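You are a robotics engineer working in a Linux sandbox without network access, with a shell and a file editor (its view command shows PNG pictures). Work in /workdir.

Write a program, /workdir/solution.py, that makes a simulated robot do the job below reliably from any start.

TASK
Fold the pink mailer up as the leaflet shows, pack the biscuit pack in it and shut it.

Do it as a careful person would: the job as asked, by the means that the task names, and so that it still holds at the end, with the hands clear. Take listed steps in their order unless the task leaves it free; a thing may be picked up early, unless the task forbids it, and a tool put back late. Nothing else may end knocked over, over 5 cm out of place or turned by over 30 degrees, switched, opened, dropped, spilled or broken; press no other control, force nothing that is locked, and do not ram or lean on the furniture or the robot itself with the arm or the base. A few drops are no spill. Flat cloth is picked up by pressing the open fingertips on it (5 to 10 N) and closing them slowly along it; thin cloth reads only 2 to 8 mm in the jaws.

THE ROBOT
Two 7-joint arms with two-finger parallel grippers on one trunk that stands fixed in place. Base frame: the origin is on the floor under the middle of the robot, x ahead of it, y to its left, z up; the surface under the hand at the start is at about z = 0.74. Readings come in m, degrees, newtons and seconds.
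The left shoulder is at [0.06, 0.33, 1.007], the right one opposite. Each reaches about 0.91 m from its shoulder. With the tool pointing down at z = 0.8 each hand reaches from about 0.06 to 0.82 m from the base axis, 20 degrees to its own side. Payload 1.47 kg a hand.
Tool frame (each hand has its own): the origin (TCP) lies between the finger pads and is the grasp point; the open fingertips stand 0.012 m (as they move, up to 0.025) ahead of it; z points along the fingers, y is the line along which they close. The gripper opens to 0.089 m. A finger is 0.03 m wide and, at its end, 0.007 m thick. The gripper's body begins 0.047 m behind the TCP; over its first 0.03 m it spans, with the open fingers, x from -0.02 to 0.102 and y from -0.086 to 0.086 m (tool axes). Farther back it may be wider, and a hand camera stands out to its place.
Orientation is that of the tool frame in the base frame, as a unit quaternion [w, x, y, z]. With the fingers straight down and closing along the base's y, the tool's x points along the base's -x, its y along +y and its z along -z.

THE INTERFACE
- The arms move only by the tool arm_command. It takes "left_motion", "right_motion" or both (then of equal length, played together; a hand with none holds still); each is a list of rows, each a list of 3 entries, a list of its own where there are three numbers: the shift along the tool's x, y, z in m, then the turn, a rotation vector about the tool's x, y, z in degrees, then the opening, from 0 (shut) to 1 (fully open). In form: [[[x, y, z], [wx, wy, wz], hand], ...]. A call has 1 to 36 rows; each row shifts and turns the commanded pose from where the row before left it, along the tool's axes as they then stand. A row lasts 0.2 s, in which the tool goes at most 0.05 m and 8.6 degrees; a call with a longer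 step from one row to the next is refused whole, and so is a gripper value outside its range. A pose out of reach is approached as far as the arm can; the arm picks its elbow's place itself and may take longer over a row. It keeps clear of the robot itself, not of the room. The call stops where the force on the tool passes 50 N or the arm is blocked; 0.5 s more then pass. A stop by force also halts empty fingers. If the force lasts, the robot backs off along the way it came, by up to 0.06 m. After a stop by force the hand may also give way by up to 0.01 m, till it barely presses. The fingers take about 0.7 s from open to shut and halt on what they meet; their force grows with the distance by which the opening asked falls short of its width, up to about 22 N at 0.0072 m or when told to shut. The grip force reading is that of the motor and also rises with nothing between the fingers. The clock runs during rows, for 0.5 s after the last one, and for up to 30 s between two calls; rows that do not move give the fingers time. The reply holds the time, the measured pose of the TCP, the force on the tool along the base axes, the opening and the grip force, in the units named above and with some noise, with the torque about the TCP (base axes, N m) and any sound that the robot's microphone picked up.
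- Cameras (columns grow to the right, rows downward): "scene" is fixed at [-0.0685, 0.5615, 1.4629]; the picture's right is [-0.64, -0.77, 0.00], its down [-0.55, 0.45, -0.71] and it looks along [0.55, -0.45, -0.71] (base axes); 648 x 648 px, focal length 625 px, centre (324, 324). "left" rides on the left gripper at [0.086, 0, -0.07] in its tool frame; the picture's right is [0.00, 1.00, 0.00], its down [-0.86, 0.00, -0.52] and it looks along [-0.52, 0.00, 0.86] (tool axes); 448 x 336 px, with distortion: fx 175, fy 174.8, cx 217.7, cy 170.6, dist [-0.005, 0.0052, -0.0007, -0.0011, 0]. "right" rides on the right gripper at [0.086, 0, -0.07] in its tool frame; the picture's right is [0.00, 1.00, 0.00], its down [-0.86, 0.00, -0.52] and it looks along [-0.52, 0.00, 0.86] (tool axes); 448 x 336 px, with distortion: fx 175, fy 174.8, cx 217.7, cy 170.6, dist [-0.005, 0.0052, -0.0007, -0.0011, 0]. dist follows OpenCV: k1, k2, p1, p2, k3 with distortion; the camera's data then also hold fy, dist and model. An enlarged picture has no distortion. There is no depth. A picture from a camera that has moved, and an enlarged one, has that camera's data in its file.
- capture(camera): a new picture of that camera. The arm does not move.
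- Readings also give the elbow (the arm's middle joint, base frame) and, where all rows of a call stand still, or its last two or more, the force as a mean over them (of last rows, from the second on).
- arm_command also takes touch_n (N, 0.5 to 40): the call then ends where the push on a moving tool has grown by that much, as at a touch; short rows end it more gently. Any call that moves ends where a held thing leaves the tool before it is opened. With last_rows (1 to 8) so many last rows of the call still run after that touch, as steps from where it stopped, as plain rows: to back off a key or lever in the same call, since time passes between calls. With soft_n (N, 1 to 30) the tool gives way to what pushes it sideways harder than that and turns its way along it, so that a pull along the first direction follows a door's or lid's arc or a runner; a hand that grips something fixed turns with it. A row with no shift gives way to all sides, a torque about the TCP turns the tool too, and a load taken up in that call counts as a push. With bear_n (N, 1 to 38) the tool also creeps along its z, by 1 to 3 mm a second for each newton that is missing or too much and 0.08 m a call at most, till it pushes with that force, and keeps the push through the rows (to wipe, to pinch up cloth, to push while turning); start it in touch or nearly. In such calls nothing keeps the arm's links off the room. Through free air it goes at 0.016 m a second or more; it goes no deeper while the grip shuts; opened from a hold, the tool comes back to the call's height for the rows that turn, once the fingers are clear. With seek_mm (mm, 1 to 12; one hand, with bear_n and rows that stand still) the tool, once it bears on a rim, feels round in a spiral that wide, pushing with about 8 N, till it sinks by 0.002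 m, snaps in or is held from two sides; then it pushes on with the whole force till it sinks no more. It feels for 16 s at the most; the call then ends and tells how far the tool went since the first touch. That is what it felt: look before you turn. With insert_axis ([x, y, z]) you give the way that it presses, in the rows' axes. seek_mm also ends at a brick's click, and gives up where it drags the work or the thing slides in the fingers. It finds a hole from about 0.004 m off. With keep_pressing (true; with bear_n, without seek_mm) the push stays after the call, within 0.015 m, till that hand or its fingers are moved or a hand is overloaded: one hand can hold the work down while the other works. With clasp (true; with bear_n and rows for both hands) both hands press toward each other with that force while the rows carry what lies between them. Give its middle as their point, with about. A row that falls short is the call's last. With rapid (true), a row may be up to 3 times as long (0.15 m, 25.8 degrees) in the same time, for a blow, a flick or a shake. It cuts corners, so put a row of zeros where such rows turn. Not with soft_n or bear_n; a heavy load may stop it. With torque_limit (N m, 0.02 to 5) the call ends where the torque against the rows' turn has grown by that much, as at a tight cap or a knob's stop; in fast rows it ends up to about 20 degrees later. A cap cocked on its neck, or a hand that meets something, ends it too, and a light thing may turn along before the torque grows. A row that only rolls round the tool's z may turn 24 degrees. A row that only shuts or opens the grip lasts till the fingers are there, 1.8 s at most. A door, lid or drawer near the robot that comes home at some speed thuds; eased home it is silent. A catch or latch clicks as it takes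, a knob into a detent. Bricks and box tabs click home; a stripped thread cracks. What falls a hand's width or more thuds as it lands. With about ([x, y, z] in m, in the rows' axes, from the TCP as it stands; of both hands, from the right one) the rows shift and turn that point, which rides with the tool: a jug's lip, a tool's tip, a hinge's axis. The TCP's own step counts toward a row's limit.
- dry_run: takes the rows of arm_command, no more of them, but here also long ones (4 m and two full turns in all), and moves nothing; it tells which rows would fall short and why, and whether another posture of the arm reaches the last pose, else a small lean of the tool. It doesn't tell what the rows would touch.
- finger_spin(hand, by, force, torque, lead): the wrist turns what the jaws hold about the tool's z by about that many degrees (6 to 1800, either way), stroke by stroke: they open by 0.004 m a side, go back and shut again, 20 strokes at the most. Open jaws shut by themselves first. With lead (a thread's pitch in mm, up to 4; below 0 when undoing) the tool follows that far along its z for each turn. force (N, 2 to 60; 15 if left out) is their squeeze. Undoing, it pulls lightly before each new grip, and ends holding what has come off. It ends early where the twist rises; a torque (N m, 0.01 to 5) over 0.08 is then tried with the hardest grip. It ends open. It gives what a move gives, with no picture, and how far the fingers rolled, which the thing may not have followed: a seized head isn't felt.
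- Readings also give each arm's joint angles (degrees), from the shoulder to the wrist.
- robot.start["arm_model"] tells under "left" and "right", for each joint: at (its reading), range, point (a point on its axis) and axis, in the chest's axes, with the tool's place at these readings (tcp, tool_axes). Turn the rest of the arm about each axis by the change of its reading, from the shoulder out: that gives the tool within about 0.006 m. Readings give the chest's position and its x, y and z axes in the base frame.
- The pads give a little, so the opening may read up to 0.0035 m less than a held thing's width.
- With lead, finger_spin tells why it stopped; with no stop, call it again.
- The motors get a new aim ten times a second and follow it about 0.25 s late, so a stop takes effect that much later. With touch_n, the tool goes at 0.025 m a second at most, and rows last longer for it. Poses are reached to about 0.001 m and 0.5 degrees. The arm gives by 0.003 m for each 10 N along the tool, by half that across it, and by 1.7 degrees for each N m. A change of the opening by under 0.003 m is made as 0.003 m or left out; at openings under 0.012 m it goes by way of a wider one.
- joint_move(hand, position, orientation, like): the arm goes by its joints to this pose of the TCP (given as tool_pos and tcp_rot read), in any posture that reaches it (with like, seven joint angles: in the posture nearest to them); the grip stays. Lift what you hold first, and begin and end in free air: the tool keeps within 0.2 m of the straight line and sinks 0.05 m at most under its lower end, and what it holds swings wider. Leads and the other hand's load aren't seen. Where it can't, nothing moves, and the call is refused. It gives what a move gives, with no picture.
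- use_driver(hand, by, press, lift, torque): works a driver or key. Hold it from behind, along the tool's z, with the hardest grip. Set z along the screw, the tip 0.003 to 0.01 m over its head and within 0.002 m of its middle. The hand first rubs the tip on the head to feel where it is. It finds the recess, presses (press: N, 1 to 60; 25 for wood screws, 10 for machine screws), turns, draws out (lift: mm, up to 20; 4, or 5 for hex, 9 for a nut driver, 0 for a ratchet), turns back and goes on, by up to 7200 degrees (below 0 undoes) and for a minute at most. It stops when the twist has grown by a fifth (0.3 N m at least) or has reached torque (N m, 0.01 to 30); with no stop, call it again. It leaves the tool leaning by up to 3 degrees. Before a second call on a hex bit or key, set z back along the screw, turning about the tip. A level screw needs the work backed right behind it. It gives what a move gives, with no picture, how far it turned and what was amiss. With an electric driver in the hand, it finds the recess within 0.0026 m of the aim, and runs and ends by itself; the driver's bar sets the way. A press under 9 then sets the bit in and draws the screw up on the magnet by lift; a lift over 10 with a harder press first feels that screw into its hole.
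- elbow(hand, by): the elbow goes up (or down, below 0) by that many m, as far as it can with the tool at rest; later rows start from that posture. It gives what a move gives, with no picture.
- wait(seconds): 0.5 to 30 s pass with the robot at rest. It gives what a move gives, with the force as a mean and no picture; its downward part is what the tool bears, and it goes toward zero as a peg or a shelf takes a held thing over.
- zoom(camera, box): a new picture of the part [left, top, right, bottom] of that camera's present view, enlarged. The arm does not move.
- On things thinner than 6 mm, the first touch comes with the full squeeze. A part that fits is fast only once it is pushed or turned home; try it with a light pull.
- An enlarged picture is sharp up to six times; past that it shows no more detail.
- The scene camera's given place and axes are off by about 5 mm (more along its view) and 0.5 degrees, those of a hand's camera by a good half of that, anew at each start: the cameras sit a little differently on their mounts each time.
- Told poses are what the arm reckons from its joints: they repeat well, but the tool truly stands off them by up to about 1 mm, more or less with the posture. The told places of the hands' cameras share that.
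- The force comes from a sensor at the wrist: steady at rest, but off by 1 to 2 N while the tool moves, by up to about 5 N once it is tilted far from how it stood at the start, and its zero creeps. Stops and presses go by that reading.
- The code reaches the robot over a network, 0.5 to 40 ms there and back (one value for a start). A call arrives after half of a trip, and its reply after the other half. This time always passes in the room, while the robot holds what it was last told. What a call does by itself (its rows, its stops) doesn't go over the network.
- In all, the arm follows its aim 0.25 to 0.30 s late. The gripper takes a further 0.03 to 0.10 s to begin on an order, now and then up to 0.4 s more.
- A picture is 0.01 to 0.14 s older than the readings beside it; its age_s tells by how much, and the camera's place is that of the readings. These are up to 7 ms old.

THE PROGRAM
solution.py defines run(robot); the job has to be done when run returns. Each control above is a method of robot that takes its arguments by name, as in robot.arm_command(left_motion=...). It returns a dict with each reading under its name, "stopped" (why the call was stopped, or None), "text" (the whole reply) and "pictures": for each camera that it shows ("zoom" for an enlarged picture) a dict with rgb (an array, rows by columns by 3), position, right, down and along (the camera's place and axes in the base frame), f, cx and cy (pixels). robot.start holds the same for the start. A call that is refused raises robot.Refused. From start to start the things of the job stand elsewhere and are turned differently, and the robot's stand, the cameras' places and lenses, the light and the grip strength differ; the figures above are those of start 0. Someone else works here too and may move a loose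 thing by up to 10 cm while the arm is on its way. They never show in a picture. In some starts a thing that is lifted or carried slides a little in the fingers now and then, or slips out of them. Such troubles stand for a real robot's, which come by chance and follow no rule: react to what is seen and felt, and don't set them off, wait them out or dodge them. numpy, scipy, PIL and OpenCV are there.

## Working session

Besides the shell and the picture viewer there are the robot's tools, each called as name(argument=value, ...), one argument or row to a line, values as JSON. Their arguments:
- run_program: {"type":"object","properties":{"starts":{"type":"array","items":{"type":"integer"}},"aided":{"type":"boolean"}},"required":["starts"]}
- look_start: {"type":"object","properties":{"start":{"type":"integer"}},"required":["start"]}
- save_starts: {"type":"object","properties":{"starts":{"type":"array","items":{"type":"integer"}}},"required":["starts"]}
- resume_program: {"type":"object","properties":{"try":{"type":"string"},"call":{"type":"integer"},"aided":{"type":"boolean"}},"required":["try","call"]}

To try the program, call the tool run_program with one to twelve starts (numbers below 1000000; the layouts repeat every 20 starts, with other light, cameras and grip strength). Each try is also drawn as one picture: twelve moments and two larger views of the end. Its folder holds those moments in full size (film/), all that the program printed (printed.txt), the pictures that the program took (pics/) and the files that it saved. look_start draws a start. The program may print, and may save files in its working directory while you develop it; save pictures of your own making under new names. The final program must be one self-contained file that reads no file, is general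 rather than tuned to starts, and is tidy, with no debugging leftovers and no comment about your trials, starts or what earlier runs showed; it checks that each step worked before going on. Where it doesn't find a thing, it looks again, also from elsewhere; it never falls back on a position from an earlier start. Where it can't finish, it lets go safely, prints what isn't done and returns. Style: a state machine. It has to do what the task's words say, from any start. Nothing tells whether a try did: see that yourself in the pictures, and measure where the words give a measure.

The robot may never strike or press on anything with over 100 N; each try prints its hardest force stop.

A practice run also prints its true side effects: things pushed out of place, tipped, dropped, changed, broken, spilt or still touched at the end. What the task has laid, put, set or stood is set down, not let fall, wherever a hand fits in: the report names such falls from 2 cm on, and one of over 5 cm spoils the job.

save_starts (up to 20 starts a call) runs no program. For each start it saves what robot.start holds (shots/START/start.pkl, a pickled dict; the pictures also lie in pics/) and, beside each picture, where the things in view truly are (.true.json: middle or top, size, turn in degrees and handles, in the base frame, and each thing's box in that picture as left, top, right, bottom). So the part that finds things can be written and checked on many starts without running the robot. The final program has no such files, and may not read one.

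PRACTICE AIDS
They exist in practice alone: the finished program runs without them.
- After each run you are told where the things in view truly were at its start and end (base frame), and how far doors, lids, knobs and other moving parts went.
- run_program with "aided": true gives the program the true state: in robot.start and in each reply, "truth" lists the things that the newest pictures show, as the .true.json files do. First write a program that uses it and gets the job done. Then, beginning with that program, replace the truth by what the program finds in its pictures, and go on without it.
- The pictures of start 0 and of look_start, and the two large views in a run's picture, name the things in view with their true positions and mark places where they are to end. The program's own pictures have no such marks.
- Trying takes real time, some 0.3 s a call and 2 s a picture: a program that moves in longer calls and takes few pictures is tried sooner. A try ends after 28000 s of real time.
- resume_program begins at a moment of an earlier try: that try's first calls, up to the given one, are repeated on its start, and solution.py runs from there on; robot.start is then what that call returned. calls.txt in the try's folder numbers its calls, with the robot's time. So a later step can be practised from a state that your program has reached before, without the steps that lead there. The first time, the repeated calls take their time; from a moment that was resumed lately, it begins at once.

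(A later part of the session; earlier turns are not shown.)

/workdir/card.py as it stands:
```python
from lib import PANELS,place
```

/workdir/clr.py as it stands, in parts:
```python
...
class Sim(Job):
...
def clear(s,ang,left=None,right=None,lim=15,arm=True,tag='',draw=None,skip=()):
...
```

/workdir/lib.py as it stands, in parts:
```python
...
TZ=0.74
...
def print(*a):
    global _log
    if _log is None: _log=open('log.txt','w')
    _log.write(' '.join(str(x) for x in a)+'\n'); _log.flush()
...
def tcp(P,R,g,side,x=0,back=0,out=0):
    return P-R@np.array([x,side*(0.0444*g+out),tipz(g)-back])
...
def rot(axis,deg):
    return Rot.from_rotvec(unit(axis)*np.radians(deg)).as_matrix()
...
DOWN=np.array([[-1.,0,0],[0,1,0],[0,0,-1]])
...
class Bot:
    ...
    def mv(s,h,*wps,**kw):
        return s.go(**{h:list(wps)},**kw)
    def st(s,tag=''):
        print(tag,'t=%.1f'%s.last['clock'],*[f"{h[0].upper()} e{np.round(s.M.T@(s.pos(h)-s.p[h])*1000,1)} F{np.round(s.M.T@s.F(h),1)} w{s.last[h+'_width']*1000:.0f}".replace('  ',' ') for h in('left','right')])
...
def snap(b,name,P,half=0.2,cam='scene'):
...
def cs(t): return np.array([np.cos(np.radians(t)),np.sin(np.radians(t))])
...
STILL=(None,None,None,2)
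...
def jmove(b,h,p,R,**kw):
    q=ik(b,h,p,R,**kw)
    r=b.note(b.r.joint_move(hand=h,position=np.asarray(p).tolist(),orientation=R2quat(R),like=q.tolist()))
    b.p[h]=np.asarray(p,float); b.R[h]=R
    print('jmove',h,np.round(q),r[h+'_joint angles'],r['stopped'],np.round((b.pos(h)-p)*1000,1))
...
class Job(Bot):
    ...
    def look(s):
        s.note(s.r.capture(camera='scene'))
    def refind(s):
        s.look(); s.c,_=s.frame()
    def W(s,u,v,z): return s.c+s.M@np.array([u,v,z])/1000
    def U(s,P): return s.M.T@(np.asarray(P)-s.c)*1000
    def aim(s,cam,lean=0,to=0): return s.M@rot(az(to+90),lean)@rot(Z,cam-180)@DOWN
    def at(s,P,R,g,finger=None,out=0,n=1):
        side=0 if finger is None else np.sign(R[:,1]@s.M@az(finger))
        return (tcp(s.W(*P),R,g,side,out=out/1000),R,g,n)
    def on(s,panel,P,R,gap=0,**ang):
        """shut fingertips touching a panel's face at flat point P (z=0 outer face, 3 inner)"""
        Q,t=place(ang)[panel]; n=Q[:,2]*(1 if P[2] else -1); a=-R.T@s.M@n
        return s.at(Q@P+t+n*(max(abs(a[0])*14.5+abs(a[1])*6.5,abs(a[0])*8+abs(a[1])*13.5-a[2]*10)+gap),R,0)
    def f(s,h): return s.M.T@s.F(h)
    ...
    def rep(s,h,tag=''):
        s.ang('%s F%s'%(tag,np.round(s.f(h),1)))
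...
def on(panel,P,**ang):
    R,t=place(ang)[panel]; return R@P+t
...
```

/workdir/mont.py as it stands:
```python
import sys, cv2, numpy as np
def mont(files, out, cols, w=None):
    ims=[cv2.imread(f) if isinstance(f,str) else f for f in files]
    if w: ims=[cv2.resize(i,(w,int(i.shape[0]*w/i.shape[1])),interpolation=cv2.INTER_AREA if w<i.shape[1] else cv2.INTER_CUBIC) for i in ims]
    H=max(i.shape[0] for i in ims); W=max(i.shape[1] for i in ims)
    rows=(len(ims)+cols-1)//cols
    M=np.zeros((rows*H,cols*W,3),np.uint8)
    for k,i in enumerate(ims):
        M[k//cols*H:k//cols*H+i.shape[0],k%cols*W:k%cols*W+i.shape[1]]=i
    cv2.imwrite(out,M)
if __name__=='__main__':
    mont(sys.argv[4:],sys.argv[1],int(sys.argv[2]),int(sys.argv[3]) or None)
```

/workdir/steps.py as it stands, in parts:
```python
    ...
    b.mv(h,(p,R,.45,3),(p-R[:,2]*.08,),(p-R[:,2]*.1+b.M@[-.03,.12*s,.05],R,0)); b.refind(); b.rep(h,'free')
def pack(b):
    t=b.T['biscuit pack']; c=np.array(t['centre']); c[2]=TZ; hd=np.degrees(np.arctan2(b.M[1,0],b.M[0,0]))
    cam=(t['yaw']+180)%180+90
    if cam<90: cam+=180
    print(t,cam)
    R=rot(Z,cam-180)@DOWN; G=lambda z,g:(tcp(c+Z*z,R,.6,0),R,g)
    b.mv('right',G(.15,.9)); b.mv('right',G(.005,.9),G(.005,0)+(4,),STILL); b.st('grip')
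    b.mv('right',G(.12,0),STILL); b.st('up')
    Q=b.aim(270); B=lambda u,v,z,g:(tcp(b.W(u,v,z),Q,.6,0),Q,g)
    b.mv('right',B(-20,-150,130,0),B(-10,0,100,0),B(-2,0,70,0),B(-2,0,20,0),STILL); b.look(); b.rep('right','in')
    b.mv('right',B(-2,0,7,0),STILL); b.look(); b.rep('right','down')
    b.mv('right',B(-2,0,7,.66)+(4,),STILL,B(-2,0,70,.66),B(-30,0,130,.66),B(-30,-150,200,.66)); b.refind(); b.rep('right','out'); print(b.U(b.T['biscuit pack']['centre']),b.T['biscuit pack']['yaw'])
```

resume_program(
  try="039_start19",
  call=206,
  aided=true,
)

```text
start 19: the program ran to its end; ended at 355 s after 22 calls; force stops 0; side effects: none; picture: runs/040_start19/film.png
truly, at the start (base frame, m): pink mailer middle [0.385, 0.194, 0.741], turned -94.0 degrees; biscuit pack middle [0.545, -0.118, 0.75], turned 140.0 degrees; pink mailer inside top [0.389, 0.194, 0.743], turned -94.0 degrees; pink mailer left inner wall middle [0.397, 0.373, 0.741], turned to 0.0 degrees (shut 90.0, open 0.0); pink mailer left wall top middle [0.395, 0.344, 0.741], turned to 0.0 degrees (shut 90.0, open 0.0); pink mailer left back ear middle [0.47, 0.301, 0.741], turned to 0.0 degrees (shut 90.0, open 0.0); pink mailer left outer wall middle [0.393, 0.314, 0.741], turned to -0.0 degrees (shut 90.0, open 0.0); pink mailer left lid wing middle [0.548, 0.285, 0.741], turned to 0.0 degrees (shut 90.0, open 0.0); pink mailer left front ear middle [0.315, 0.312, 0.741], turned to -0.0 degrees (shut 90.0, open 0.0); pink mailer right inner wall middle [0.373, 0.015, 0.741], turned to 0.0 degrees (shut 90.0, open 0.0); pink mailer back wall middle [0.464, 0.189, 0.741], turned to -0.0 degrees (shut 90.0, open 0.0); pink mailer right wall top middle [0.375, 0.045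, 0.741], turned to 0.0 degrees (shut 90.0, open 0.0); pink mailer lid middle [0.541, 0.184, 0.741], turned to -0.0 degrees (shut 90.0, open 0.0); pink mailer right outer wall middle [0.377, 0.074, 0.741], turned to -0.0 degrees (shut 90.0, open 0.0); pink mailer right back ear middle [0.455, 0.077, 0.741], turned to 0.0 degrees (shut 90.0, open 0.0); pink mailer tuck flap middle [0.615, 0.179, 0.741], turned to -0.0 degrees (shut 90.0, open 0.0)
truly, at the end (base frame, m): pink mailer middle [0.435, 0.204, 0.741], turned -115.0 degrees; biscuit pack middle [0.545, -0.118, 0.75], turned 140.0 degrees; pink mailer inside top [0.438, 0.202, 0.743], turned -115.0 degrees; pink mailer right lid wing middle [0.446, 0.108, 0.85], turned to 91.0 degrees (shut 90.0, open 0.0); pink mailer right wall top middle [0.397, 0.122, 0.795], turned to 80.2 degrees (shut 90.0, open 0.0); pink mailer tuck flap middle [0.517, 0.165, 0.913], turned to -1.2 degrees (shut 90.0, open 0.0); pink mailer left wall top middle [0.473, 0.285, 0.795], turned to 82.6 degrees (shut 90.0, open 0.0); pink mailer left lid wing middle [0.515, 0.256, 0.85], turned to 91.7 degrees (shut 90.0, open 0.0); pink mailer right outer wall middle [0.395, 0.119, 0.768], turned to 89.5 degrees (shut 90.0, open 0.0); pink mailer right front ear middle [0.369, 0.135, 0.767], turned to 89.4 degrees (shut 90.0, open 0.0); pink mailer right inner wall middle [0.398, 0.125, 0.77], turned to 98.9 degrees (shut 90.0, open 0.0); pink mailer left front ear middle [0.446, 0.298, 0.767], turned to 89.4 degrees (shut 90.0, open 0.0); pink mailer right back ear middle [0.424, 0.109, 0.767], turned to 89.4 degrees (shut 90.0, open 0.0); pink mailer lid middle [0.497, 0.175, 0.843], turned to -16.3 degrees (shut 90.0, open 0.0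); pink mailer left outer wall middle [0.474, 0.288, 0.768], turned to 89.5 degrees (shut 90.0, open 0.0); pink mailer left inner wall middle [0.471, 0.282, 0.769], turned to 96.6 degrees (shut 90.0, open 0.0)
truly, parts that move: pink mailer left inner wall turns from 90 (shut) to 0 (open) degrees: 0 at the start, 0 to 96.8 on the way, 96.6 at the end; pink mailer left wall top turns from 90 (shut) to 0 (open) degrees: 0 at the start, 0 to 82.6 on the way, 82.6 at the end; pink mailer left back ear turns from 90 (shut) to 0 (open) degrees: 0 at the start, 0 to 89.4 on the way, 89.4 at the end; pink mailer left outer wall turns from 90 (shut) to 0 (open) degrees: -0 at the start, -0 to 89.5 on the way, 89.5 at the end; pink mailer left lid wing turns from 90 (shut) to 0 (open) degrees: 0 at the start, 0 to 91.8 on the way, 91.7 at the end; pink mailer left front ear turns from 90 (shut) to 0 (open) degrees: -0 at the start, -0 to 89.4 on the way, 89.4 at the end; pink mailer right inner wall turns from 90 (shut) to 0 (open) degrees: 0 at the start, 0 to 109.4 on the way, 98.9 at the end; pink mailer back wall turns from 90 (shut) to 0 (open) degrees: -0 at the start, -0 to 91.4 on the way, 89.1 at the end
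```

```bash
cd /workdir; D=$(ls -d runs/* | tail -1); cat $D/log.txt; python mont.py v/a.png 2 600 $D/s1.png $D/s2.png
```

```text
jmove right [  52.   10.    0.  102.    0.   67. -103.] [50.7, 10.3, 1.3, 102.4, 0.0, 67.3, -103.2] None [-0.3  0.1 -0.4]
half F[-2.   0.4  0.7] BW=86 FW=89 LBE=89 LIW=97 LLW=92 LOW=90 LWT=82 L=-17 RFE=89 RIW=99 RLW=91 ROW=90 RWT=80 TF=-2 ((0.44, 0.202, 0.742), -115.0, 1)
back F[-1.1 -0.4  1.3] BW=86 FW=89 LBE=89 LIW=97 LLW=92 LOW=90 LWT=82 L=-37 RFE=89 RIW=99 RLW=91 RWT=80 TF=-2 ((0.44, 0.202, 0.742), -114.0, 1)
 t=332.8 L e[-0.1 0.6 0.5] F[ 1.3 -0.6 1.9] w3 R e[-0.4 -0.1 0.6] F[-1.1 -0.4 1.3] w0
rest F[-0.2  0.1  0.6] BW=89 FW=90 LBE=89 LIW=97 LLW=92 LOW=90 LWT=82 L=-16 RFE=90 RIW=99 RLW=91 ROW=90 RWT=80 ((0.439, 0.202, 0.742), -115.0, 0)
free F[ 0.4 -0.2 -0.4] LBE=89 LIW=97 LLW=92 LOW=90 LWT=82 L=-16 RBE=90 RFE=90 RIW=99 RLW=91 ROW=90 RWT=80 TF=-2 ((0.439, 0.202, 0.741), -115.0, 0)
{'name': 'biscuit pack', 'centre': [0.545, -0.118, 0.75], 'size': [0.13, 0.05, 0.021], 'yaw': 140.0, 'tilt': 0, 'foot_top_z': [0.74, 0.761]} 230.0
STOP stopped in row 10 (right hand): the arm was blocked (forearm on something outside); the commanded pose is now the measured one
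STOP stopped in row 4 (right hand): the arm was blocked; the commanded pose is now the measured one
grip t=343.8 L e[ 0.2 -0.4 -0.4] F[ 0.2 -0.4 0.1] w0 R e[0. 0. 0.] F[-0.3 0.2 0.4] w80
STOP stopped in row 2 (right hand): the arm was blocked (forearm on something outside); the commanded pose is now the measured one
up t=345.5 L e[ 0.2 -0.4 -0.4] F[ 0.3 -0.5 0. ] w0 R e[0. 0. 0.] F[-0.1 0.  0.3] w0
in F[-0.2  0.4  0.3] BW=89 FW=90 LBE=89 LIW=97 LLW=92 LOW=90 LWT=82 L=-16 RBE=90 RFE=90 RIW=99 ROW=90 RWT=80 
down F[-0.1  0.4  0.3] BW=89 FW=90 LBE=89 LIW=97 LLW=92 LOW=90 LWT=82 L=-16 RBE=90 RFE=90 RIW=99 ROW=90 RWT=80 
out F[-0.1  0.2  0.2] LBE=89 LIW=97 LLW=92 LOW=90 LWT=83 L=-16 RBE=89 RFE=89 RIW=99 RLW=91 ROW=90 RWT=80 TF=-1 ((0.435, 0.204, 0.741), -115.0, 0)
[ 235.7769 -245.3431   10.    ] 140.0
```

View /workdir/v/a.png

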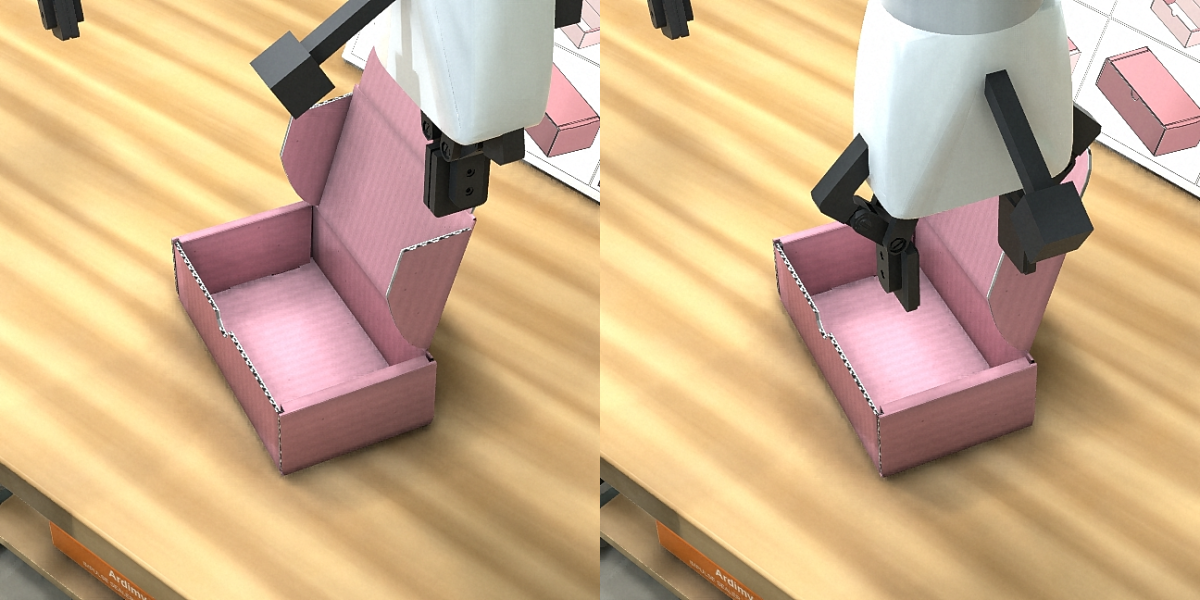

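```bash
cd /workdir; D=$(ls -d runs/* | tail -1); ls $D $D/film; tail -25 $D/calls.txt | cut -c1-260; python - <<E
import json
t=json.load(open('shots/19/pics/000_scene.true.json'))
t=t['things'] if isinstance(t,dict) else t
for x in t:
    if 'mailer' not in x['name']: print(x)
E
```

```text
runs/040_start19:
calls.txt
film
film.png
log.txt
pics
printed.txt
s1.png
s2.png
solution.py

runs/040_start19/film:
00_280s.png
01_296s.png
02_313s.png
03_323s.png
04_323s.png
05_331s.png
06_336s.png
07_339s.png
08_349s.png
09_350s.png
10_355s.png
11_355s.png
204 321.0 s zoom
205 323.4 s arm_command
206 323.4 s capture
207 323.5 s capture
208 324.6 s arm_command
209 328.1 s joint_move
210 331.2 s arm_command
211 331.3 s capture
212 332.8 s arm_command
213 332.9 s capture
214 335.8 s arm_command
215 335.8 s capture
216 338.8 s arm_command
217 338.8 s capture
218 338.9 s zoom
219 342.7 s arm_command
220 343.8 s arm_command
221 345.5 s arm_command
222 349.2 s arm_command
223 349.2 s capture
224 350.4 s arm_command
225 350.4 s capture
226 355.0 s arm_command
227 355.0 s capture
228 355.1 s zoom
{'name': 'biscuit pack', 'centre': [0.545, -0.118, 0.75], 'size': [0.13, 0.05, 0.021], 'yaw': 140.0, 'tilt': 0, 'foot_top_z': [0.74, 0.761], 'box': [477, 433, 576, 482]}
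```

View /workdir/runs/040_start19/film.png

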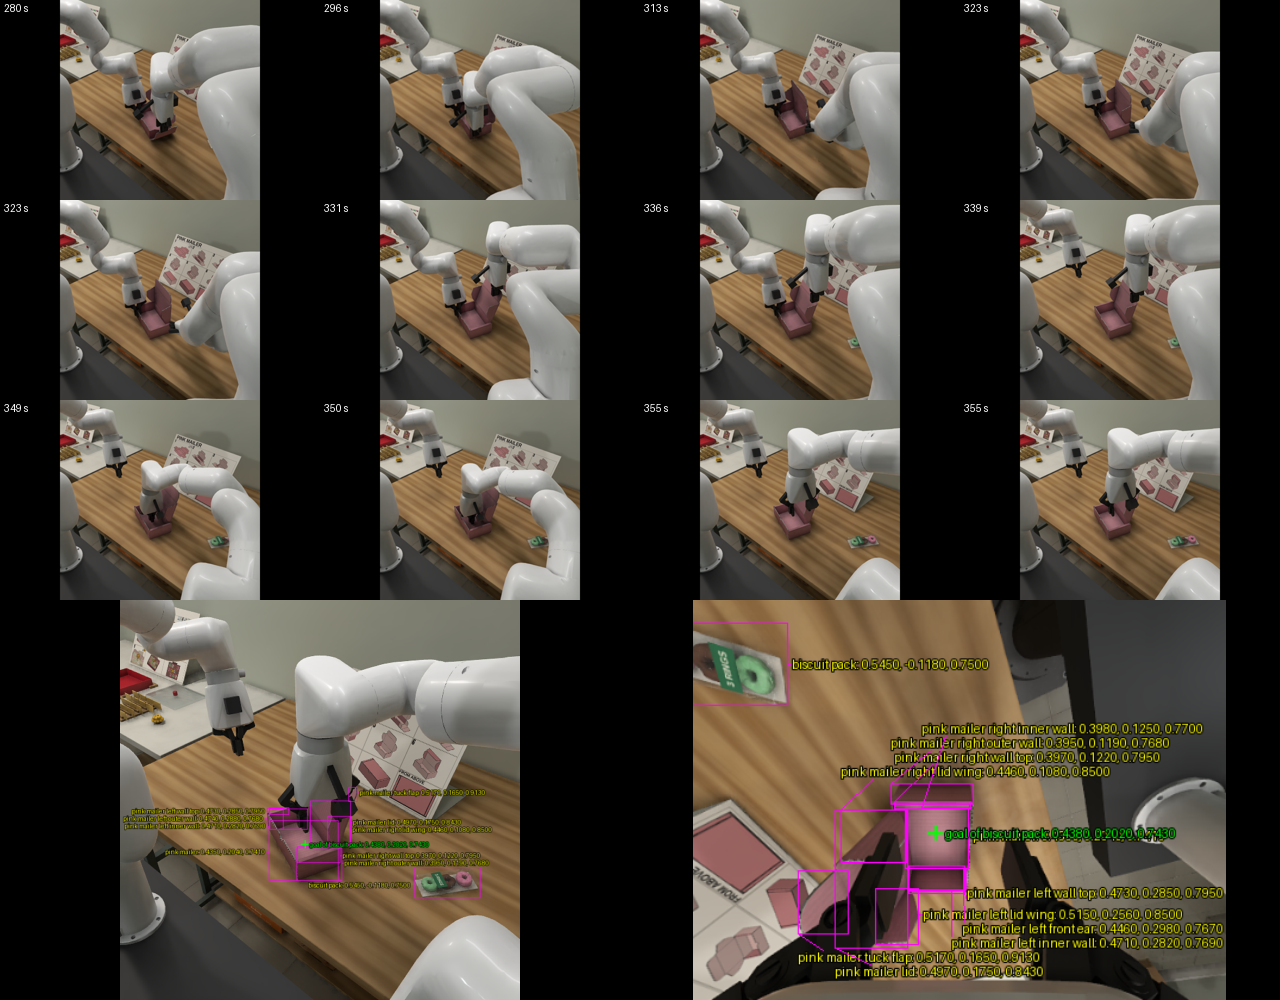

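```bash
cd /workdir
python - <<'E'
s=open('steps.py').read()
i=s.index('def pack(b)')
s=s[:i]+'''def pack(b):
    t=b.T['biscuit pack']; c=np.array(t['centre']); c[2]=TZ
    cam=(t['yaw']+50)%180-50
    R=rot(Z,cam-180)@DOWN; G=lambda z,g:(tcp(c+Z*z,R,.6,0),R,g)
    b.mv('right',b.at((-20,-170,215),b.aim(150),.9)); jmove(b,'right',G(.15,.9)[0],R); b.mv('right',G(.005,.9),G(.005,0)+(4,),STILL); b.st('grip')
    b.mv('right',G(.12,0),STILL); b.st('up')
    Q=b.aim(90); B=lambda u,v,z,g:(tcp(b.W(u,v,z),Q,.6,0),Q,g)
    b.mv('right',B(-45,-220,130,0),B(-45,0,130,0),B(-10,0,90,0),B(-2,0,70,0),B(-2,0,20,0),STILL); b.look(); b.rep('right','in')
    b.mv('right',B(-2,0,7,0),STILL); b.look(); b.rep('right','down')
    b.mv('right',B(-2,0,7,.66)+(4,),STILL,B(-2,0,60,.66),B(-45,0,100,.66),B(-45,-220,140,.66)); b.refind(); b.rep('right','out'); print(b.U(b.T['biscuit pack']['centre']),b.T['biscuit pack']['yaw'])
'''
open('steps.py','w').write(s)
E
cat > e.py <<'E'
def run(robot):
    b=Job(robot); b.g={'left':0,'right':0}
    b.look(); b.T.setdefault('biscuit pack',dict(centre=[.545,-.118,.75],yaw=140))
    pack(b); snap(b,'s2',b.W(0,0,50),.2)
E
./B
cat > t.py <<'E'
from clr import *
exec(open('steps.py').read()); print=builtins.print
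s=Sim(19); s.c=np.array([.44,.2,.74]); s.M=rot(Z,-25)
box=dict(front=90,back=90,fearL=90,fearR=90,bearL=90,bearR=90,outerL=90,outerR=90,topL=90,topR=90,innerL=90,innerR=90,wingL=91,wingR=91)
Q=s.aim(90)
for u,v,z,g in ((-45,-150,130,.56),(-45,0,130,.56),(-10,0,90,.56),(-2,0,70,.56),(-2,0,40,.56),(-2,0,7,.56),(-2,0,7,.66),(-2,0,60,.66),(-45,0,100,.66)):
    clear(s,dict(box,lid=-16),right=s.at((u,v,z),Q,g),tag=str((u,v,z,g)))
D=[]
for lean in (35,45):
  for lid,T in ((-16,0),(10,0),(22,68),(64,110),(75,108)):
    A=dict(box,lid=lid,tuck=T)
    C=on('tuck',(253 if T<70 else 243,0,0),**A)
    clear(s,A,left=s.at(C+[-5 if T<70 else -15,0,0],s.aim(180),0),right=s.at((54+15*cs(lean)[0],0,28),s.aim(0,lean,0),1),tag=str((lean,lid,T)),lim=25,skip=('l.finger/tuck','r.finger/b'),draw=D if lean==35 and lid in (10,64) else None)
cv2.imwrite('v/a.png',np.vstack(D))
E
python t.py
```

```text
(-45, -150, 130, 0.56)  {'r': [56, 10, 0, 118, 0, 52, -9]}
(-45, 0, 130, 0.56)  {'r': [58, 39, 0, 74, 0, 67, -7]}
(-10, 0, 90, 0.56)  {'r': [55, 42, 0, 76, 0, 62, -10]}
(-2, 0, 70, 0.56) r.knuckle/lid=8 r.knuckle/tuck=11 {'r': [55, 44, 0, 76, 0, 60, -10]}
(-2, 0, 40, 0.56) r.knuckle/lid=-0 r.finger/front=11 {'r': [55, 46, 0, 77, 0, 57, -10]}
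(-2, 0, 7, 0.56) r.knuckle/lid=-1 r.knuckle/front=3 r.finger/base=4 r.knuckle/back=5 r.body/lid=9 r.finger/front=11 r.cam/wingL=13 {'r': [55, 49, 0, 78, 0, 53, -10]}
(-2, 0, 7, 0.66) r.knuckle/lid=-1 r.knuckle/front=2 r.knuckle/back=2 r.finger/base=4 r.finger/front=7 r.body/lid=8 r.finger/back=11 r.finger/lid=12 r.cam/wingL=13 {'r': [55, 49, 0, 78, 0, 53, -10]}
(-2, 0, 60, 0.66) r.knuckle/lid=2 r.knuckle/tuck=13 r.finger/lid=14 r.finger/front=14 {'r': [55, 45, 0, 77, 0, 59, -10]}
(-45, 0, 100, 0.66)  {'r': [58, 40, 0, 77, 0, 63, -7]}
(35, -16, 0) r.box/lid=-1 r.box/tuck=2 r.finger/lid=10 r.body/lid=16 r.knuckle/lid=19 l.body/r.arm3=24 l.box/r.arm4=25 l.box/r.arm3=25 {'l': [35, 5, -15, 113, 1, 63, 174], 'r': [32, 82, 27, 23, 5, 92, 65]}
(35, 10, 0) r.finger/lid=10 {'l': [-33, -13, 50, 126, 11, 63, 165], 'r': [32, 82, 27, 23, 5, 92, 65]}
(35, 22, 68) r.finger/lid=10 {'l': [-24, -21, 41, 142, 17, 55, 160], 'r': [32, 82, 27, 23, 5, 92, 65]}
(35, 64, 110) l.finger/lid=4 l.knuckle/lid=6 l.knuckle/tuck=6 l.finger/front=9 r.finger/lid=10 {'l': [-19, -12, 38, 153, 13, 37, 163], 'r': [32, 82, 27, 23, 5, 92, 65]}
(35, 75, 108) l.finger/lid=-1 l.finger/front=-1 l.knuckle/lid=3 l.knuckle/tuck=3 r.finger/lid=10 {'l': [-14, -8, 33, 154, 8, 33, 167], 'r': [32, 82, 27, 23, 5, 92, 65]}
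  IK err right 11.7
(45, -16, 0) r.finger/lid=11 r.box/lid=13 r.cam/table=15 r.box/tuck=19 r.knuckle/lid=25 {'l': [35, 5, -15, 113, 1, 63, 174], 'r': [28, 85, 36, 23, 4, 95, 64]}
  IK err right 11.7
(45, 10, 0) r.finger/lid=11 r.cam/table=15 {'l': [-33, -13, 50, 126, 11, 63, 165], 'r': [28, 85, 36, 23, 4, 95, 64]}
  IK err right 11.7
(45, 22, 68) r.finger/lid=11 r.cam/table=15 {'l': [-24, -21, 41, 142, 17, 55, 160], 'r': [28, 85, 36, 23, 4, 95, 64]}
  IK err right 11.7
(45, 64, 110) l.finger/lid=4 l.knuckle/lid=6 l.knuckle/tuck=6 l.finger/front=9 r.finger/lid=11 r.cam/table=15 {'l': [-19, -12, 38, 153, 13, 37, 163], 'r': [28, 85, 36, 23, 4, 95, 64]}
  IK err right 11.7
(45, 75, 108) l.finger/lid=-1 l.finger/front=-1 l.knuckle/lid=3 l.knuckle/tuck=3 r.finger/lid=11 r.cam/table=15 {'l': [-14, -8, 33, 154, 8, 33, 167], 'r': [28, 85, 36, 23, 4, 95, 64]}
```

resume_program(
  try="040_start19",
  call=217,
  aided=true,
)

```text
start 19: the program ran to its end; ended at 361 s after 12 calls; force stops 0; side effects: none; picture: runs/041_start19/film.png
truly, at the start (base frame, m): pink mailer middle [0.385, 0.194, 0.741], turned -94.0 degrees; biscuit pack middle [0.545, -0.118, 0.75], turned 140.0 degrees; pink mailer inside top [0.389, 0.194, 0.743], turned -94.0 degrees; pink mailer left inner wall middle [0.397, 0.373, 0.741], turned to 0.0 degrees (shut 90.0, open 0.0); pink mailer left wall top middle [0.395, 0.344, 0.741], turned to 0.0 degrees (shut 90.0, open 0.0); pink mailer left back ear middle [0.47, 0.301, 0.741], turned to 0.0 degrees (shut 90.0, open 0.0); pink mailer left outer wall middle [0.393, 0.314, 0.741], turned to -0.0 degrees (shut 90.0, open 0.0); pink mailer left lid wing middle [0.548, 0.285, 0.741], turned to 0.0 degrees (shut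 90.0, open 0.0); pink mailer left front ear middle [0.315, 0.312, 0.741], turned to -0.0 degrees (shut 90.0, open 0.0); pink mailer right inner wall middle [0.373, 0.015, 0.741], turned to 0.0 degrees (shut 90.0, open 0.0); pink mailer back wall middle [0.464, 0.189, 0.741], turned to -0.0 degrees (shut 90.0, open 0.0); pink mailer right wall top middle [0.375, 0.045, 0.741], turned to 0.0 degrees (shut 90.0, open 0.0); pink mailer lid middle [0.541, 0.184, 0.741], turned to -0.0 degrees (shut 90.0, open 0.0); pink mailer right outer wall middle [0.377, 0.074, 0.741], turned to -0.0 degrees (shut 90.0, open 0.0); pink mailer right back ear middle [0.455, 0.077, 0.741], turned to 0.0 degrees (shut 90.0, open 0.0); pink mailer tuck flap middle [0.615, 0.179, 0.741], turned to -0.0 degrees (shut 90.0, open 0.0)
truly, at the end (base frame, m): pink mailer middle [0.442, 0.2, 0.741], turned -113.0 degrees; biscuit pack middle [0.439, 0.201, 0.753], turned -113.0 degrees; pink mailer right wall top middle [0.407, 0.117, 0.795], turned to 80.1 degrees (shut 90.0, open 0.0); pink mailer right lid wing middle [0.457, 0.105, 0.85], turned to 91.0 degrees (shut 90.0, open 0.0); pink mailer right outer wall middle [0.406, 0.114, 0.768], turned to 89.5 degrees (shut 90.0, open 0.0); pink mailer right inner wall middle [0.408, 0.121, 0.77], turned to 99.0 degrees (shut 90.0, open 0.0); pink mailer left wall top middle [0.478, 0.283, 0.795], turned to 82.5 degrees (shut 90.0, open 0.0); pink mailer left lid wing middle [0.521, 0.255, 0.85], turned to 91.7 degrees (shut 90.0, open 0.0); pink mailer right back ear middle [0.435, 0.106, 0.767], turned to 89.4 degrees (shut 90.0, open 0.0); pink mailer left outer wall middle [0.479, 0.286, 0.768], turned to 89.5 degrees (shut 90.0, open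 0.0); pink mailer left inner wall middle [0.476, 0.28, 0.769], turned to 96.6 degrees (shut 90.0, open 0.0); pink mailer front wall middle [0.394, 0.221, 0.768], turned to 89.1 degrees (shut 90.0, open 0.0); pink mailer lid middle [0.505, 0.173, 0.843], turned to -16.1 degrees (shut 90.0, open 0.0); pink mailer back wall middle [0.491, 0.179, 0.768], turned to 88.9 degrees (shut 90.0, open 0.0); mailer leaflet middle [0.82, 0.203, 0.873], turned -97.0 degrees
truly, parts that move: pink mailer left inner wall turns from 90 (shut) to 0 (open) degrees: 0 at the start, 0 to 96.7 on the way, 96.6 at the end; pink mailer left wall top turns from 90 (shut) to 0 (open) degrees: 0 at the start, 0 to 82.5 on the way, 82.5 at the end; pink mailer left back ear turns from 90 (shut) to 0 (open) degrees: 0 at the start, 0 to 89.5 on the way, 89.4 at the end; pink mailer left outer wall turns from 90 (shut) to 0 (open) degrees: -0 at the start, -0 to 89.5 on the way, 89.5 at the end; pink mailer left lid wing turns from 90 (shut) to 0 (open) degrees: 0 at the start, 0 to 91.8 on the way, 91.7 at the end; pink mailer left front ear turns from 90 (shut) to 0 (open) degrees: -0 at the start, -0 to -0 on the way, -0 at the end; pink mailer right inner wall turns from 90 (shut) to 0 (open) degrees: 0 at the start, 0 to 99.1 on the way, 99 at the end; pink mailer back wall turns from 90 (shut) to 0 (open) degrees: -0 at the start, -0 to 90.2 on the way, 88.9 at the end
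```

```bash
cd /workdir; D=$(ls -d runs/* | tail -1); cat $D/log.txt; python mont.py v/b.png 2 600 $D/s2.png v/a.png
```

```text
jmove right [ 24.  14.   0. 108.   0.  57.  64.] [25.1, 14.4, -1.7, 108.2, 0.6, 57.5, 63.4] None [ 0.1 -0.3 -0. ]
grip t=347.4 L e[ 0.2 -0.4 -0.1] F[ 0.4 -0.5 0. ] w0 R e[ 0.3 -0.1 -0.2] F[-0.2 0.1 0.3] w50
up t=348.9 L e[ 0.3 -0.2 0. ] F[ 0.2 -0.5 0. ] w0 R e[-0.2 0.2 0.2] F[-0.2 0.2 -0.1] w50
in F[-0.4  0.3  0. ] BW=89 FW=90 LBE=89 LIW=97 LLW=92 LOW=90 LWT=82 L=-16 RBE=89 RIW=99 RLW=91 ROW=90 RWT=80 ((0.44, 0.202, 0.744), -115.0, 3)
down F[-1.6 -0.1  3.7] BW=88 FW=90 LBE=89 LIW=97 LLW=92 LOW=90 LWT=82 L=-20 RBE=89 RIW=99 RLW=91 ROW=90 RWT=80 ((0.443, 0.201, 0.742), -115.0, 1)
out F[-0.1  0.3  0.2] BW=89 FW=89 LBE=89 LIW=97 LLW=92 LOW=90 LWT=82 L=-16 RBE=89 RIW=99 RLW=91 ROW=90 RWT=80 TF=-1 ((0.442, 0.2, 0.741), -113.0, 0)
[-3.1522 -0.2517 13.    ] -113.0
```

View /workdir/v/b.png

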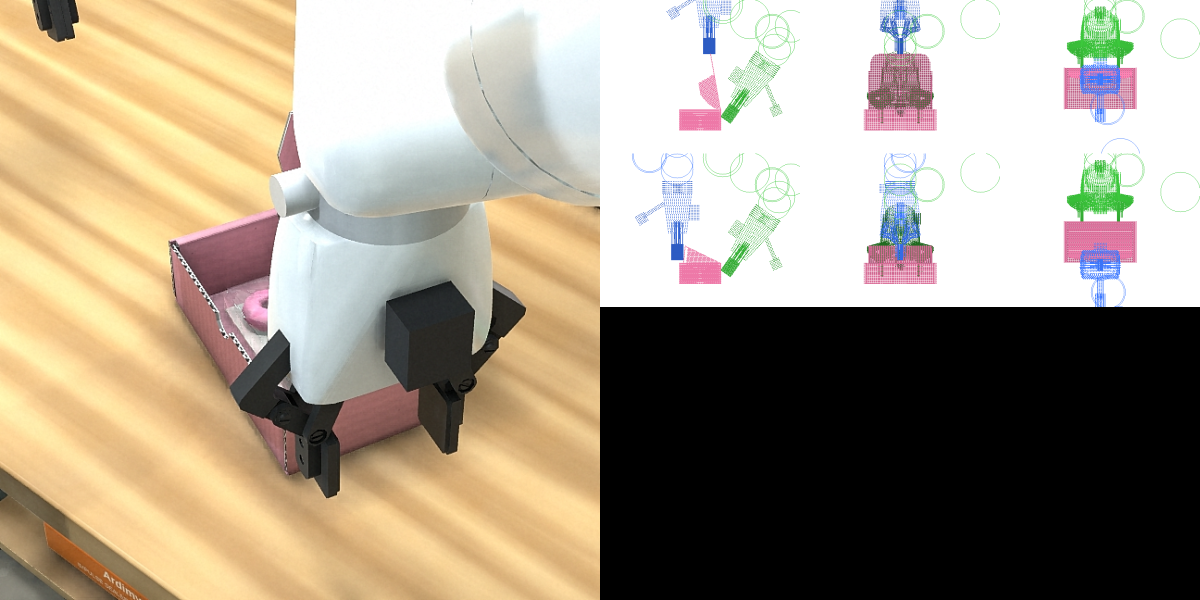

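```bash
cd /workdir
cat > t.py <<'E'
from clr import *
exec(open('steps.py').read()); print=builtins.print
s=Sim(19); s.c=np.array([.44,.2,.74]); s.M=rot(Z,-25)
box=dict(front=90,back=90,fearL=90,fearR=90,bearL=90,bearR=90,outerL=90,outerR=90,topL=90,topR=90,innerL=90,innerR=90,wingL=91,wingR=91)
for cam,lean,to in ((0,28,0),(0,35,-30),(0,40,-45),(-15,40,-45),(0,45,-55),(15,45,-55)):
  for lid,T in ((5,0),(64,110)):
    A=dict(box,lid=lid,tuck=T)
    C=on('tuck',(253 if T<70 else 243,0,0),**A)
    clear(s,A,left=s.at(C+[-5 if T<70 else -15,0,0],s.aim(180),0),right=s.on('back',(52.5+30,0,0),s.aim(cam,lean,to),back=90),tag=str((cam,lean,to,lid,T)),lim=25,skip=('/tuck','r.finger/base','l.finger','l.knuckle'))
E
python t.py; tail -3 runs/041_start19/calls.txt
```

```text
(0, 28, 0, 5, 0) r.finger/back=-0 r.finger/lid=7 r.box/lid=20 r.knuckle/lid=21 {'l': [-33, -9, 50, 124, 8, 63, 168], 'r': [39, 68, 0, 41, 25, 84, 59]}
(0, 28, 0, 64, 110) r.finger/back=-0 r.finger/lid=7 {'l': [-19, -12, 38, 153, 13, 37, 163], 'r': [39, 68, 0, 41, 25, 84, 59]}
(0, 35, -30, 5, 0) r.finger/back=0 r.finger/lid=8 r.knuckle/lid=21 r.box/lid=22 r.knuckle/back=24 {'l': [-33, -9, 50, 124, 8, 63, 168], 'r': [38, 50, 0, 77, 42, 59, 38]}
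(0, 35, -30, 64, 110) r.finger/back=0 r.finger/lid=8 r.knuckle/lid=24 r.knuckle/back=24 {'l': [-19, -12, 38, 153, 13, 37, 163], 'r': [38, 50, 0, 77, 42, 59, 38]}
(0, 40, -45, 5, 0) r.finger/back=0 r.finger/lid=8 r.box/lid=16 r.knuckle/lid=19 r.knuckle/back=20 r.box/wingR=21 r.body/lid=21 r.body/wingR=22 {'l': [-33, -9, 50, 124, 8, 63, 168], 'r': [38, 44, 0, 90, 56, 47, 23]}
(0, 40, -45, 64, 110) r.finger/back=0 r.finger/lid=8 r.knuckle/back=20 r.knuckle/lid=20 {'l': [-19, -12, 38, 153, 13, 37, 163], 'r': [38, 44, 0, 90, 56, 47, 23]}
(-15, 40, -45, 5, 0) r.finger/back=-0 r.finger/lid=8 r.body/lid=14 r.box/lid=17 r.body/wingR=17 r.knuckle/lid=18 r.knuckle/back=20 r.knuckle/wingR=22 {'l': [-33, -9, 50, 124, 8, 63, 168], 'r': [38, 44, 0, 90, 56, 48, 38]}
(-15, 40, -45, 64, 110) r.finger/back=-0 r.finger/lid=8 r.knuckle/lid=20 r.knuckle/back=20 {'l': [-19, -12, 38, 153, 13, 37, 163], 'r': [38, 44, 0, 90, 56, 48, 38]}
(0, 45, -55, 5, 0) r.finger/back=-0 r.finger/lid=8 r.box/lid=9 r.box/wingR=9 r.body/lid=16 r.body/wingR=16 r.knuckle/lid=17 r.knuckle/back=17 r.body/back=17 r.body/outerR=20 r.body/topR=21 r.body/innerR=21 r.body/bearR=21 {'l': [-33, -9, 50, 124, 8, 63, 168], 'r': [39, 41, 0, 97, 71, 41, 8]}
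(0, 45, -55, 64, 110) r.finger/back=-0 r.finger/lid=8 r.knuckle/lid=17 r.knuckle/back=17 r.body/back=17 r.body/lid=17 r.body/wingR=19 r.body/outerR=20 r.body/topR=21 r.body/innerR=21 r.body/bearR=21 {'l': [-19, -12, 38, 153, 13, 37, 163], 'r': [39, 41, 0, 97, 71, 41, 8]}
(15, 45, -55, 5, 0) r.finger/back=-0 r.finger/lid=7 r.box/lid=10 r.box/wingR=11 r.knuckle/lid=18 r.knuckle/back=18 r.body/lid=22 {'l': [-33, -9, 50, 124, 8, 63, 168], 'r': [39, 41, 0, 97, 71, 41, -7]}
(15, 45, -55, 64, 110) r.finger/back=-0 r.finger/lid=7 r.knuckle/back=18 r.knuckle/lid=18 {'l': [-19, -12, 38, 153, 13, 37, 163], 'r': [39, 41, 0, 97, 71, 41, -7]}
227 361.3 s arm_command
228 361.3 s capture
229 361.4 s zoom
```

```bash
cd /workdir; cat >> steps.py <<'E'
def lid_forward(b,top=28):
    R=b.aim(165); b.refind(); V=20
    T=lambda t:b.at(on('tuck',(241,V,0),back=90,lid=t)+[15,0,0],R,0)
    jmove(b,'left',b.at((60,150,240),R,0)[0],R)
    b.mv('left',b.at((150,V,240),R,0),T(-32))
    b.mv('left',T(-20),T(-10),T(0),T(10),T(20),T(top),STILL,v=.1); b.look(); b.rep('left','fwd')
    b.mv('left',T(20),T(10),T(-5),b.at((70,V,240),R,0),v=.1); b.refind(); b.rep('left','rest')
def stop(b):
    R=b.aim(0,35,-30); p=b.on('back',(82.5,0,0),R,gap=1,back=90)[0]
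    b.mv('right',b.at((-20,-230,170),b.aim(60),0),b.at((120,-180,150),b.aim(0,20,-50),0),(p+b.M@[.045,-.03,.05],R,0),(p+b.M@[.015,0,0],R,0))
    b.mv('right',(p,R,0),STILL,v=.05); b.look(); b.rep('right','stop')
def tuck_tip(b,L,T,r=35):
    A=dict(back=90,lid=L,tuck=T); R=b.aim(170)
    if L+T<90: P=on('tuck',(253,0,0),**A)+[45.8-r-15,0,0]
    else: P=on('tuck',(207.2+r,0,0),**A)-[15,0,0]
    return P,R
def close(b):
    L0=b.T['lid']['now']; T0=b.T['tuck flap']['now']
    def W(L,T,dz=0,du=0):
        P,R=tuck_tip(b,L,T); return b.at(P+[du,0,dz],R,0)
    b.mv('left',W(L0,T0,25),W(L0,T0,4),STILL); b.mv('left',W(L0,T0,-2),STILL,v=.03); b.look(); b.rep('left','touch')
    for L,T,dz,du in ((L0+4,4,-3,0),(L0+7,12,-6,0),(L0+8,25,-5,0),(L0+10,45,-4,0),(22,66,-3,0),(25,85,-3,2),(30,96,-3,3),(40,104,-3,4),(52,108,-2,4),(62,110,-2,4),(70,108,0,3)):
        b.mv('left',W(L,T,dz,du),STILL,v=.04); b.look(); b.rep('left',(L,T)); print(b.heard,np.round(b.f('right'),1))
        if T in (45,96,110): snap(b,'c%d'%T,b.W(0,0,100),.15)
    snap(b,'c4',b.W(0,0,100),.15)
E
cat > e.py <<'E'
def run(robot):
    b=Job(robot); b.g={'left':0,'right':.66}
    lid_forward(b); stop(b); close(b)
E
./B
```

```text
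(no output)
```

resume_program(
  try="041_start19",
  call=228,
  aided=true,
)

```text
start 19: the program ran to its end; ended at 399 s after 39 calls; force stops 0; side effects: mailer flap is still touched; picture: runs/042_start19/film.png
truly, at the start (base frame, m): pink mailer middle [0.385, 0.194, 0.741], turned -94.0 degrees; biscuit pack middle [0.545, -0.118, 0.75], turned 140.0 degrees; pink mailer inside top [0.389, 0.194, 0.743], turned -94.0 degrees; pink mailer left inner wall middle [0.397, 0.373, 0.741], turned to 0.0 degrees (shut 90.0, open 0.0); pink mailer left wall top middle [0.395, 0.344, 0.741], turned to 0.0 degrees (shut 90.0, open 0.0); pink mailer left back ear middle [0.47, 0.301, 0.741], turned to 0.0 degrees (shut 90.0, open 0.0); pink mailer left outer wall middle [0.393, 0.314, 0.741], turned to -0.0 degrees (shut 90.0, open 0.0); pink mailer left lid wing middle [0.548, 0.285, 0.741], turned to 0.0 degrees (shut 90.0, open 0.0); pink mailer left front ear middle [0.315, 0.312, 0.741], turned to -0.0 degrees (shut 90.0, open 0.0); pink mailer right inner wall middle [0.373, 0.015, 0.741], turned to 0.0 degrees (shut 90.0, open 0.0); pink mailer back wall middle [0.464, 0.189, 0.741], turned to -0.0 degrees (shut 90.0, open 0.0); pink mailer right wall top middle [0.375, 0.045, 0.741], turned to 0.0 degrees (shut 90.0, open 0.0); pink mailer lid middle [0.541, 0.184, 0.741], turned to -0.0 degrees (shut 90.0, open 0.0); pink mailer right outer wall middle [0.377, 0.074, 0.741], turned to -0.0 degrees (shut 90.0, open 0.0); pink mailer right back ear middle [0.455, 0.077, 0.741], turned to 0.0 degrees (shut 90.0, open 0.0); pink mailer tuck flap middle [0.615, 0.179, 0.741], turned to -0.0 degrees (shut 90.0, open 0.0)
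truly, at the end (base frame, m): pink mailer middle [0.359, 0.223, 0.741], turned -102.0 degrees; biscuit pack middle [0.351, 0.223, 0.753], turned -101.0 degrees; pink mailer inside top [0.363, 0.222, 0.743], turned -102.0 degrees; pink mailer back wall middle [0.41, 0.212, 0.768], turned to 91.0 degrees (shut 90.0, open 0.0); pink mailer front wall middle [0.308, 0.234, 0.768], turned to 89.4 degrees (shut 90.0, open 0.0); pink mailer lid middle [0.398, 0.214, 0.844], turned to 12.6 degrees (shut 90.0, open 0.0); pink mailer tuck flap middle [0.364, 0.222, 0.896], turned to 69.3 degrees (shut 90.0, open 0.0); pink mailer right front ear middle [0.311, 0.141, 0.767], turned to 89.5 degrees (shut 90.0, open 0.0); pink mailer right lid wing middle [0.362, 0.138, 0.84], turned to 90.9 degrees (shut 90.0, open 0.0); pink mailer left wall top middle [0.379, 0.311, 0.795], turned to 82.5 degrees (shut 90.0, open 0.0); pink mailer right wall top middle [0.34, 0.134, 0.795], turned to 80.1 degrees (shut 90.0, open 0.0); pink mailer left back ear middle [0.407, 0.305, 0.766], turned to 89.5 degrees (shut 90.0, open 0.0); pink mailer right inner wall middle [0.341, 0.138, 0.77], turned to 99.0 degrees (shut 90.0, open 0.0); pink mailer left inner wall middle [0.378, 0.307, 0.769], turned to 96.6 degrees (shut 90.0, open 0.0); pink mailer left lid wing middle [0.397, 0.298, 0.84], turned to 91.7 degrees (shut 90.0, open 0.0); pink mailer left outer wall middle [0.379, 0.314, 0.768], turned to 89.5 degrees (shut 90.0, open 0.0)
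truly, parts that move: pink mailer left inner wall turns from 90 (shut) to 0 (open) degrees: 0 at the start, 0 to 96.7 on the way, 96.6 at the end; pink mailer left wall top turns from 90 (shut) to 0 (open) degrees: 0 at the start, 0 to 82.5 on the way, 82.5 at the end; pink mailer left back ear turns from 90 (shut) to 0 (open) degrees: 0 at the start, 0 to 89.5 on the way, 89.5 at the end; pink mailer left outer wall turns from 90 (shut) to 0 (open) degrees: -0 at the start, -0 to 89.5 on the way, 89.5 at the end; pink mailer left lid wing turns from 90 (shut) to 0 (open) degrees: 0 at the start, 0 to 91.8 on the way, 91.7 at the end; pink mailer left front ear turns from 90 (shut) to 0 (open) degrees: -0 at the start, -0 to 89.4 on the way, 89.4 at the end; pink mailer right inner wall turns from 90 (shut) to 0 (open) degrees: 0 at the start, 0 to 99.1 on the way, 99 at the end; pink mailer back wall turns from 90 (shut) to 0 (open) degrees: -0 at the start, -0 to 91.2 on the way, 91 at the end
```

```bash
cd /workdir; D=$(ls -d runs/* | tail -1); cat $D/log.txt | sed -E 's/ (L[BIOWF][EWT]|R[BIOWF][EWT]|FW)=[0-9]+//g'; python mont.py v/a.png 4 320 $D/c45.png $D/c96.png $D/c110.png $D/c4.png
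```

```text
jmove left [  2.   4.  -0. 106.  -0.  70. 144.] [1.3, 3.9, 0.5, 106.2, -0.1, 70.0, 144.0] None [ 0.1 -0.  -0.3]
fwd F[ 0.5 -0.4  0.2] BW=90 LLW=92 L=-9 RLW=91 ((0.36, 0.223, 0.742), -102.0, 0)
rest F[ 0.3 -0.1  0.3] BW=90 LLW=92 L=-11 RLW=91 ((0.36, 0.223, 0.741), -102.0, 0)
stop F[0.2 0.  0.2] BW=90 LLW=92 L=-11 RLW=91 ((0.359, 0.223, 0.741), -102.0, 0)
touch F[1.  0.  4.4] BW=90 LLW=92 L=-12 RLW=91 
(-7.4, 4) F[ 0.9 -0.7  6.1] BW=91 LLW=92 L=-8 RLW=91 
 [0.2 0.  0.2]
(-4.4, 12) F[ 0.9  0.5 11.6] BW=91 LLW=92 L=-4 RLW=91 TF=2 
 [ 0.1 -0.1  0.2]
(-3.4000000000000004, 25) F[ 0.5  0.7 13.9] BW=91 LLW=92 RLW=91 TF=2 
 [0.2 0.  0.2]
(-1.4000000000000004, 45) F[-3.   1.1 23.2] BW=91 LLW=92 L=13 RLW=91 TF=2 ((0.359, 0.223, 0.745), -102.0, 4)
 [2.7 0.5 0.3]
(22, 66) F[-0.5 -1.   4.1] BW=91 LLW=92 L=20 RLW=91 TF=70 ((0.359, 0.222, 0.741), -102.0, 0)
 [0.3 0.1 0.2]
(25, 85) F[-1.1 -0.6  4.1] BW=91 LLW=92 L=22 RLW=91 TF=91 
 [0.3 0.2 0.2]
(30, 96) F[-1.3 -0.7  4.5] BW=91 LLW=92 L=28 RLW=91 TF=103 
 [ 0.3 -0.   0.2]
(40, 104) F[-1.3  0.5  3.1] BW=91 LLW=92 L=35 RLW=91 TF=113 ((0.36, 0.222, 0.741), -102.0, 0)
 [ 0.9 -0.   0.1]
(52, 108) F[0.4 0.1 0.4] BW=91 LLW=92 L=12 RLW=91 TF=59 ((0.359, 0.223, 0.741), -102.0, 0)
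 [ 0.4 -0.   0.4]
(62, 110) F[ 0.6 -0.2  0.2] BW=91 LLW=92 L=12 RLW=91 TF=59 
 [ 0.2 -0.1  0.3]
(70, 108) F[ 0.4 -0.1  1. ] BW=91 LLW=92 L=13 RLW=91 TF=69 
 [0.2 0.  0.4]
```

View /workdir/v/a.png

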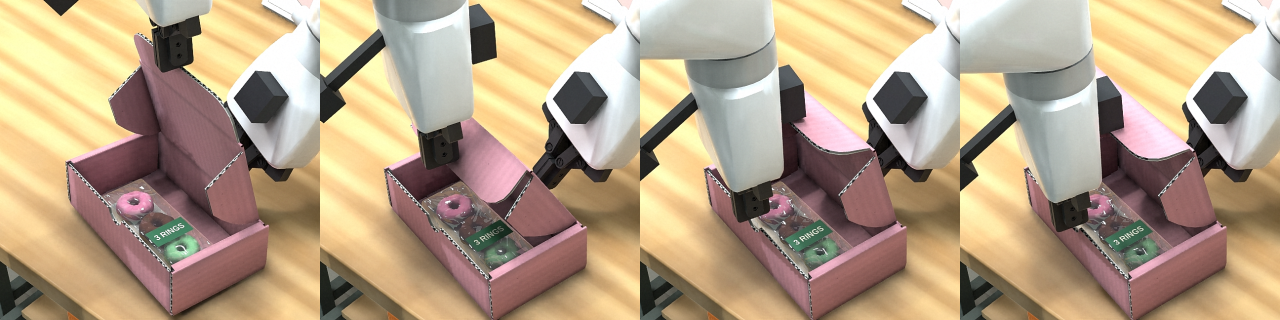

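```bash
cd /workdir
tail -2 runs/042_start19/calls.txt
cat > e.py <<'E'
def run(robot):
    b=Job(robot); b.g={'left':0,'right':0}; b.refind(); R=b.aim(165)
    b.mv('left',(b.p['left']+b.M@[-.04,0,.01],),b.at((-90,0,200),R,0)); b.refind(); b.rep('left')
    L0=b.T['lid']['now']; T0=b.T['tuck flap']['now']
    def W(L,T,dz=0,du=0):
        P,_=tuck_tip(b,L,T,24); return b.at(P+[du,0,dz],R,0)
    b.mv('left',W(L0,T0,25),W(L0,T0,0))
    for seg in (((15,72,-1,0),(24,84,-2,1)),((35,92,-2,2),(48,98,-2,3)),((56,103,-2,4),(62,107,-2,4)),((68,106,-1,4),(75,104,-1,3))):
        b.mv('left',*[W(*x) for x in seg],STILL,v=.06); b.look(); b.rep('left',seg[-1]); print(b.heard,np.round(b.f('right'),1))
    snap(b,'c1',b.W(0,0,60),.15)
    b.mv('left',(b.p['left']+b.M@[-.015,0,.003],),STILL,v=.05); b.look(); b.rep('left','off'); snap(b,'c2',b.W(0,0,60),.15)
    b.mv('left',b.at((-80,0,120),R,0),b.at((-25,0,120),R,0))
    for z in (75,65,59,55):
        b.mv('left',b.at((-25,0,z),R,0),STILL,v=.05); b.look(); b.rep('left',z); print(b.heard)
    b.mv('left',b.at((-25,0,80),R,0),b.at((-100,150,180),R,0)); b.look(); b.rep('left','end'); b.r.wait(seconds=10); b.look(); b.rep('left','end');snap(b,'c3',b.W(0,0,60),.15)
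E
./B
```

```text
266 398.6 s capture
267 398.6 s zoom
```

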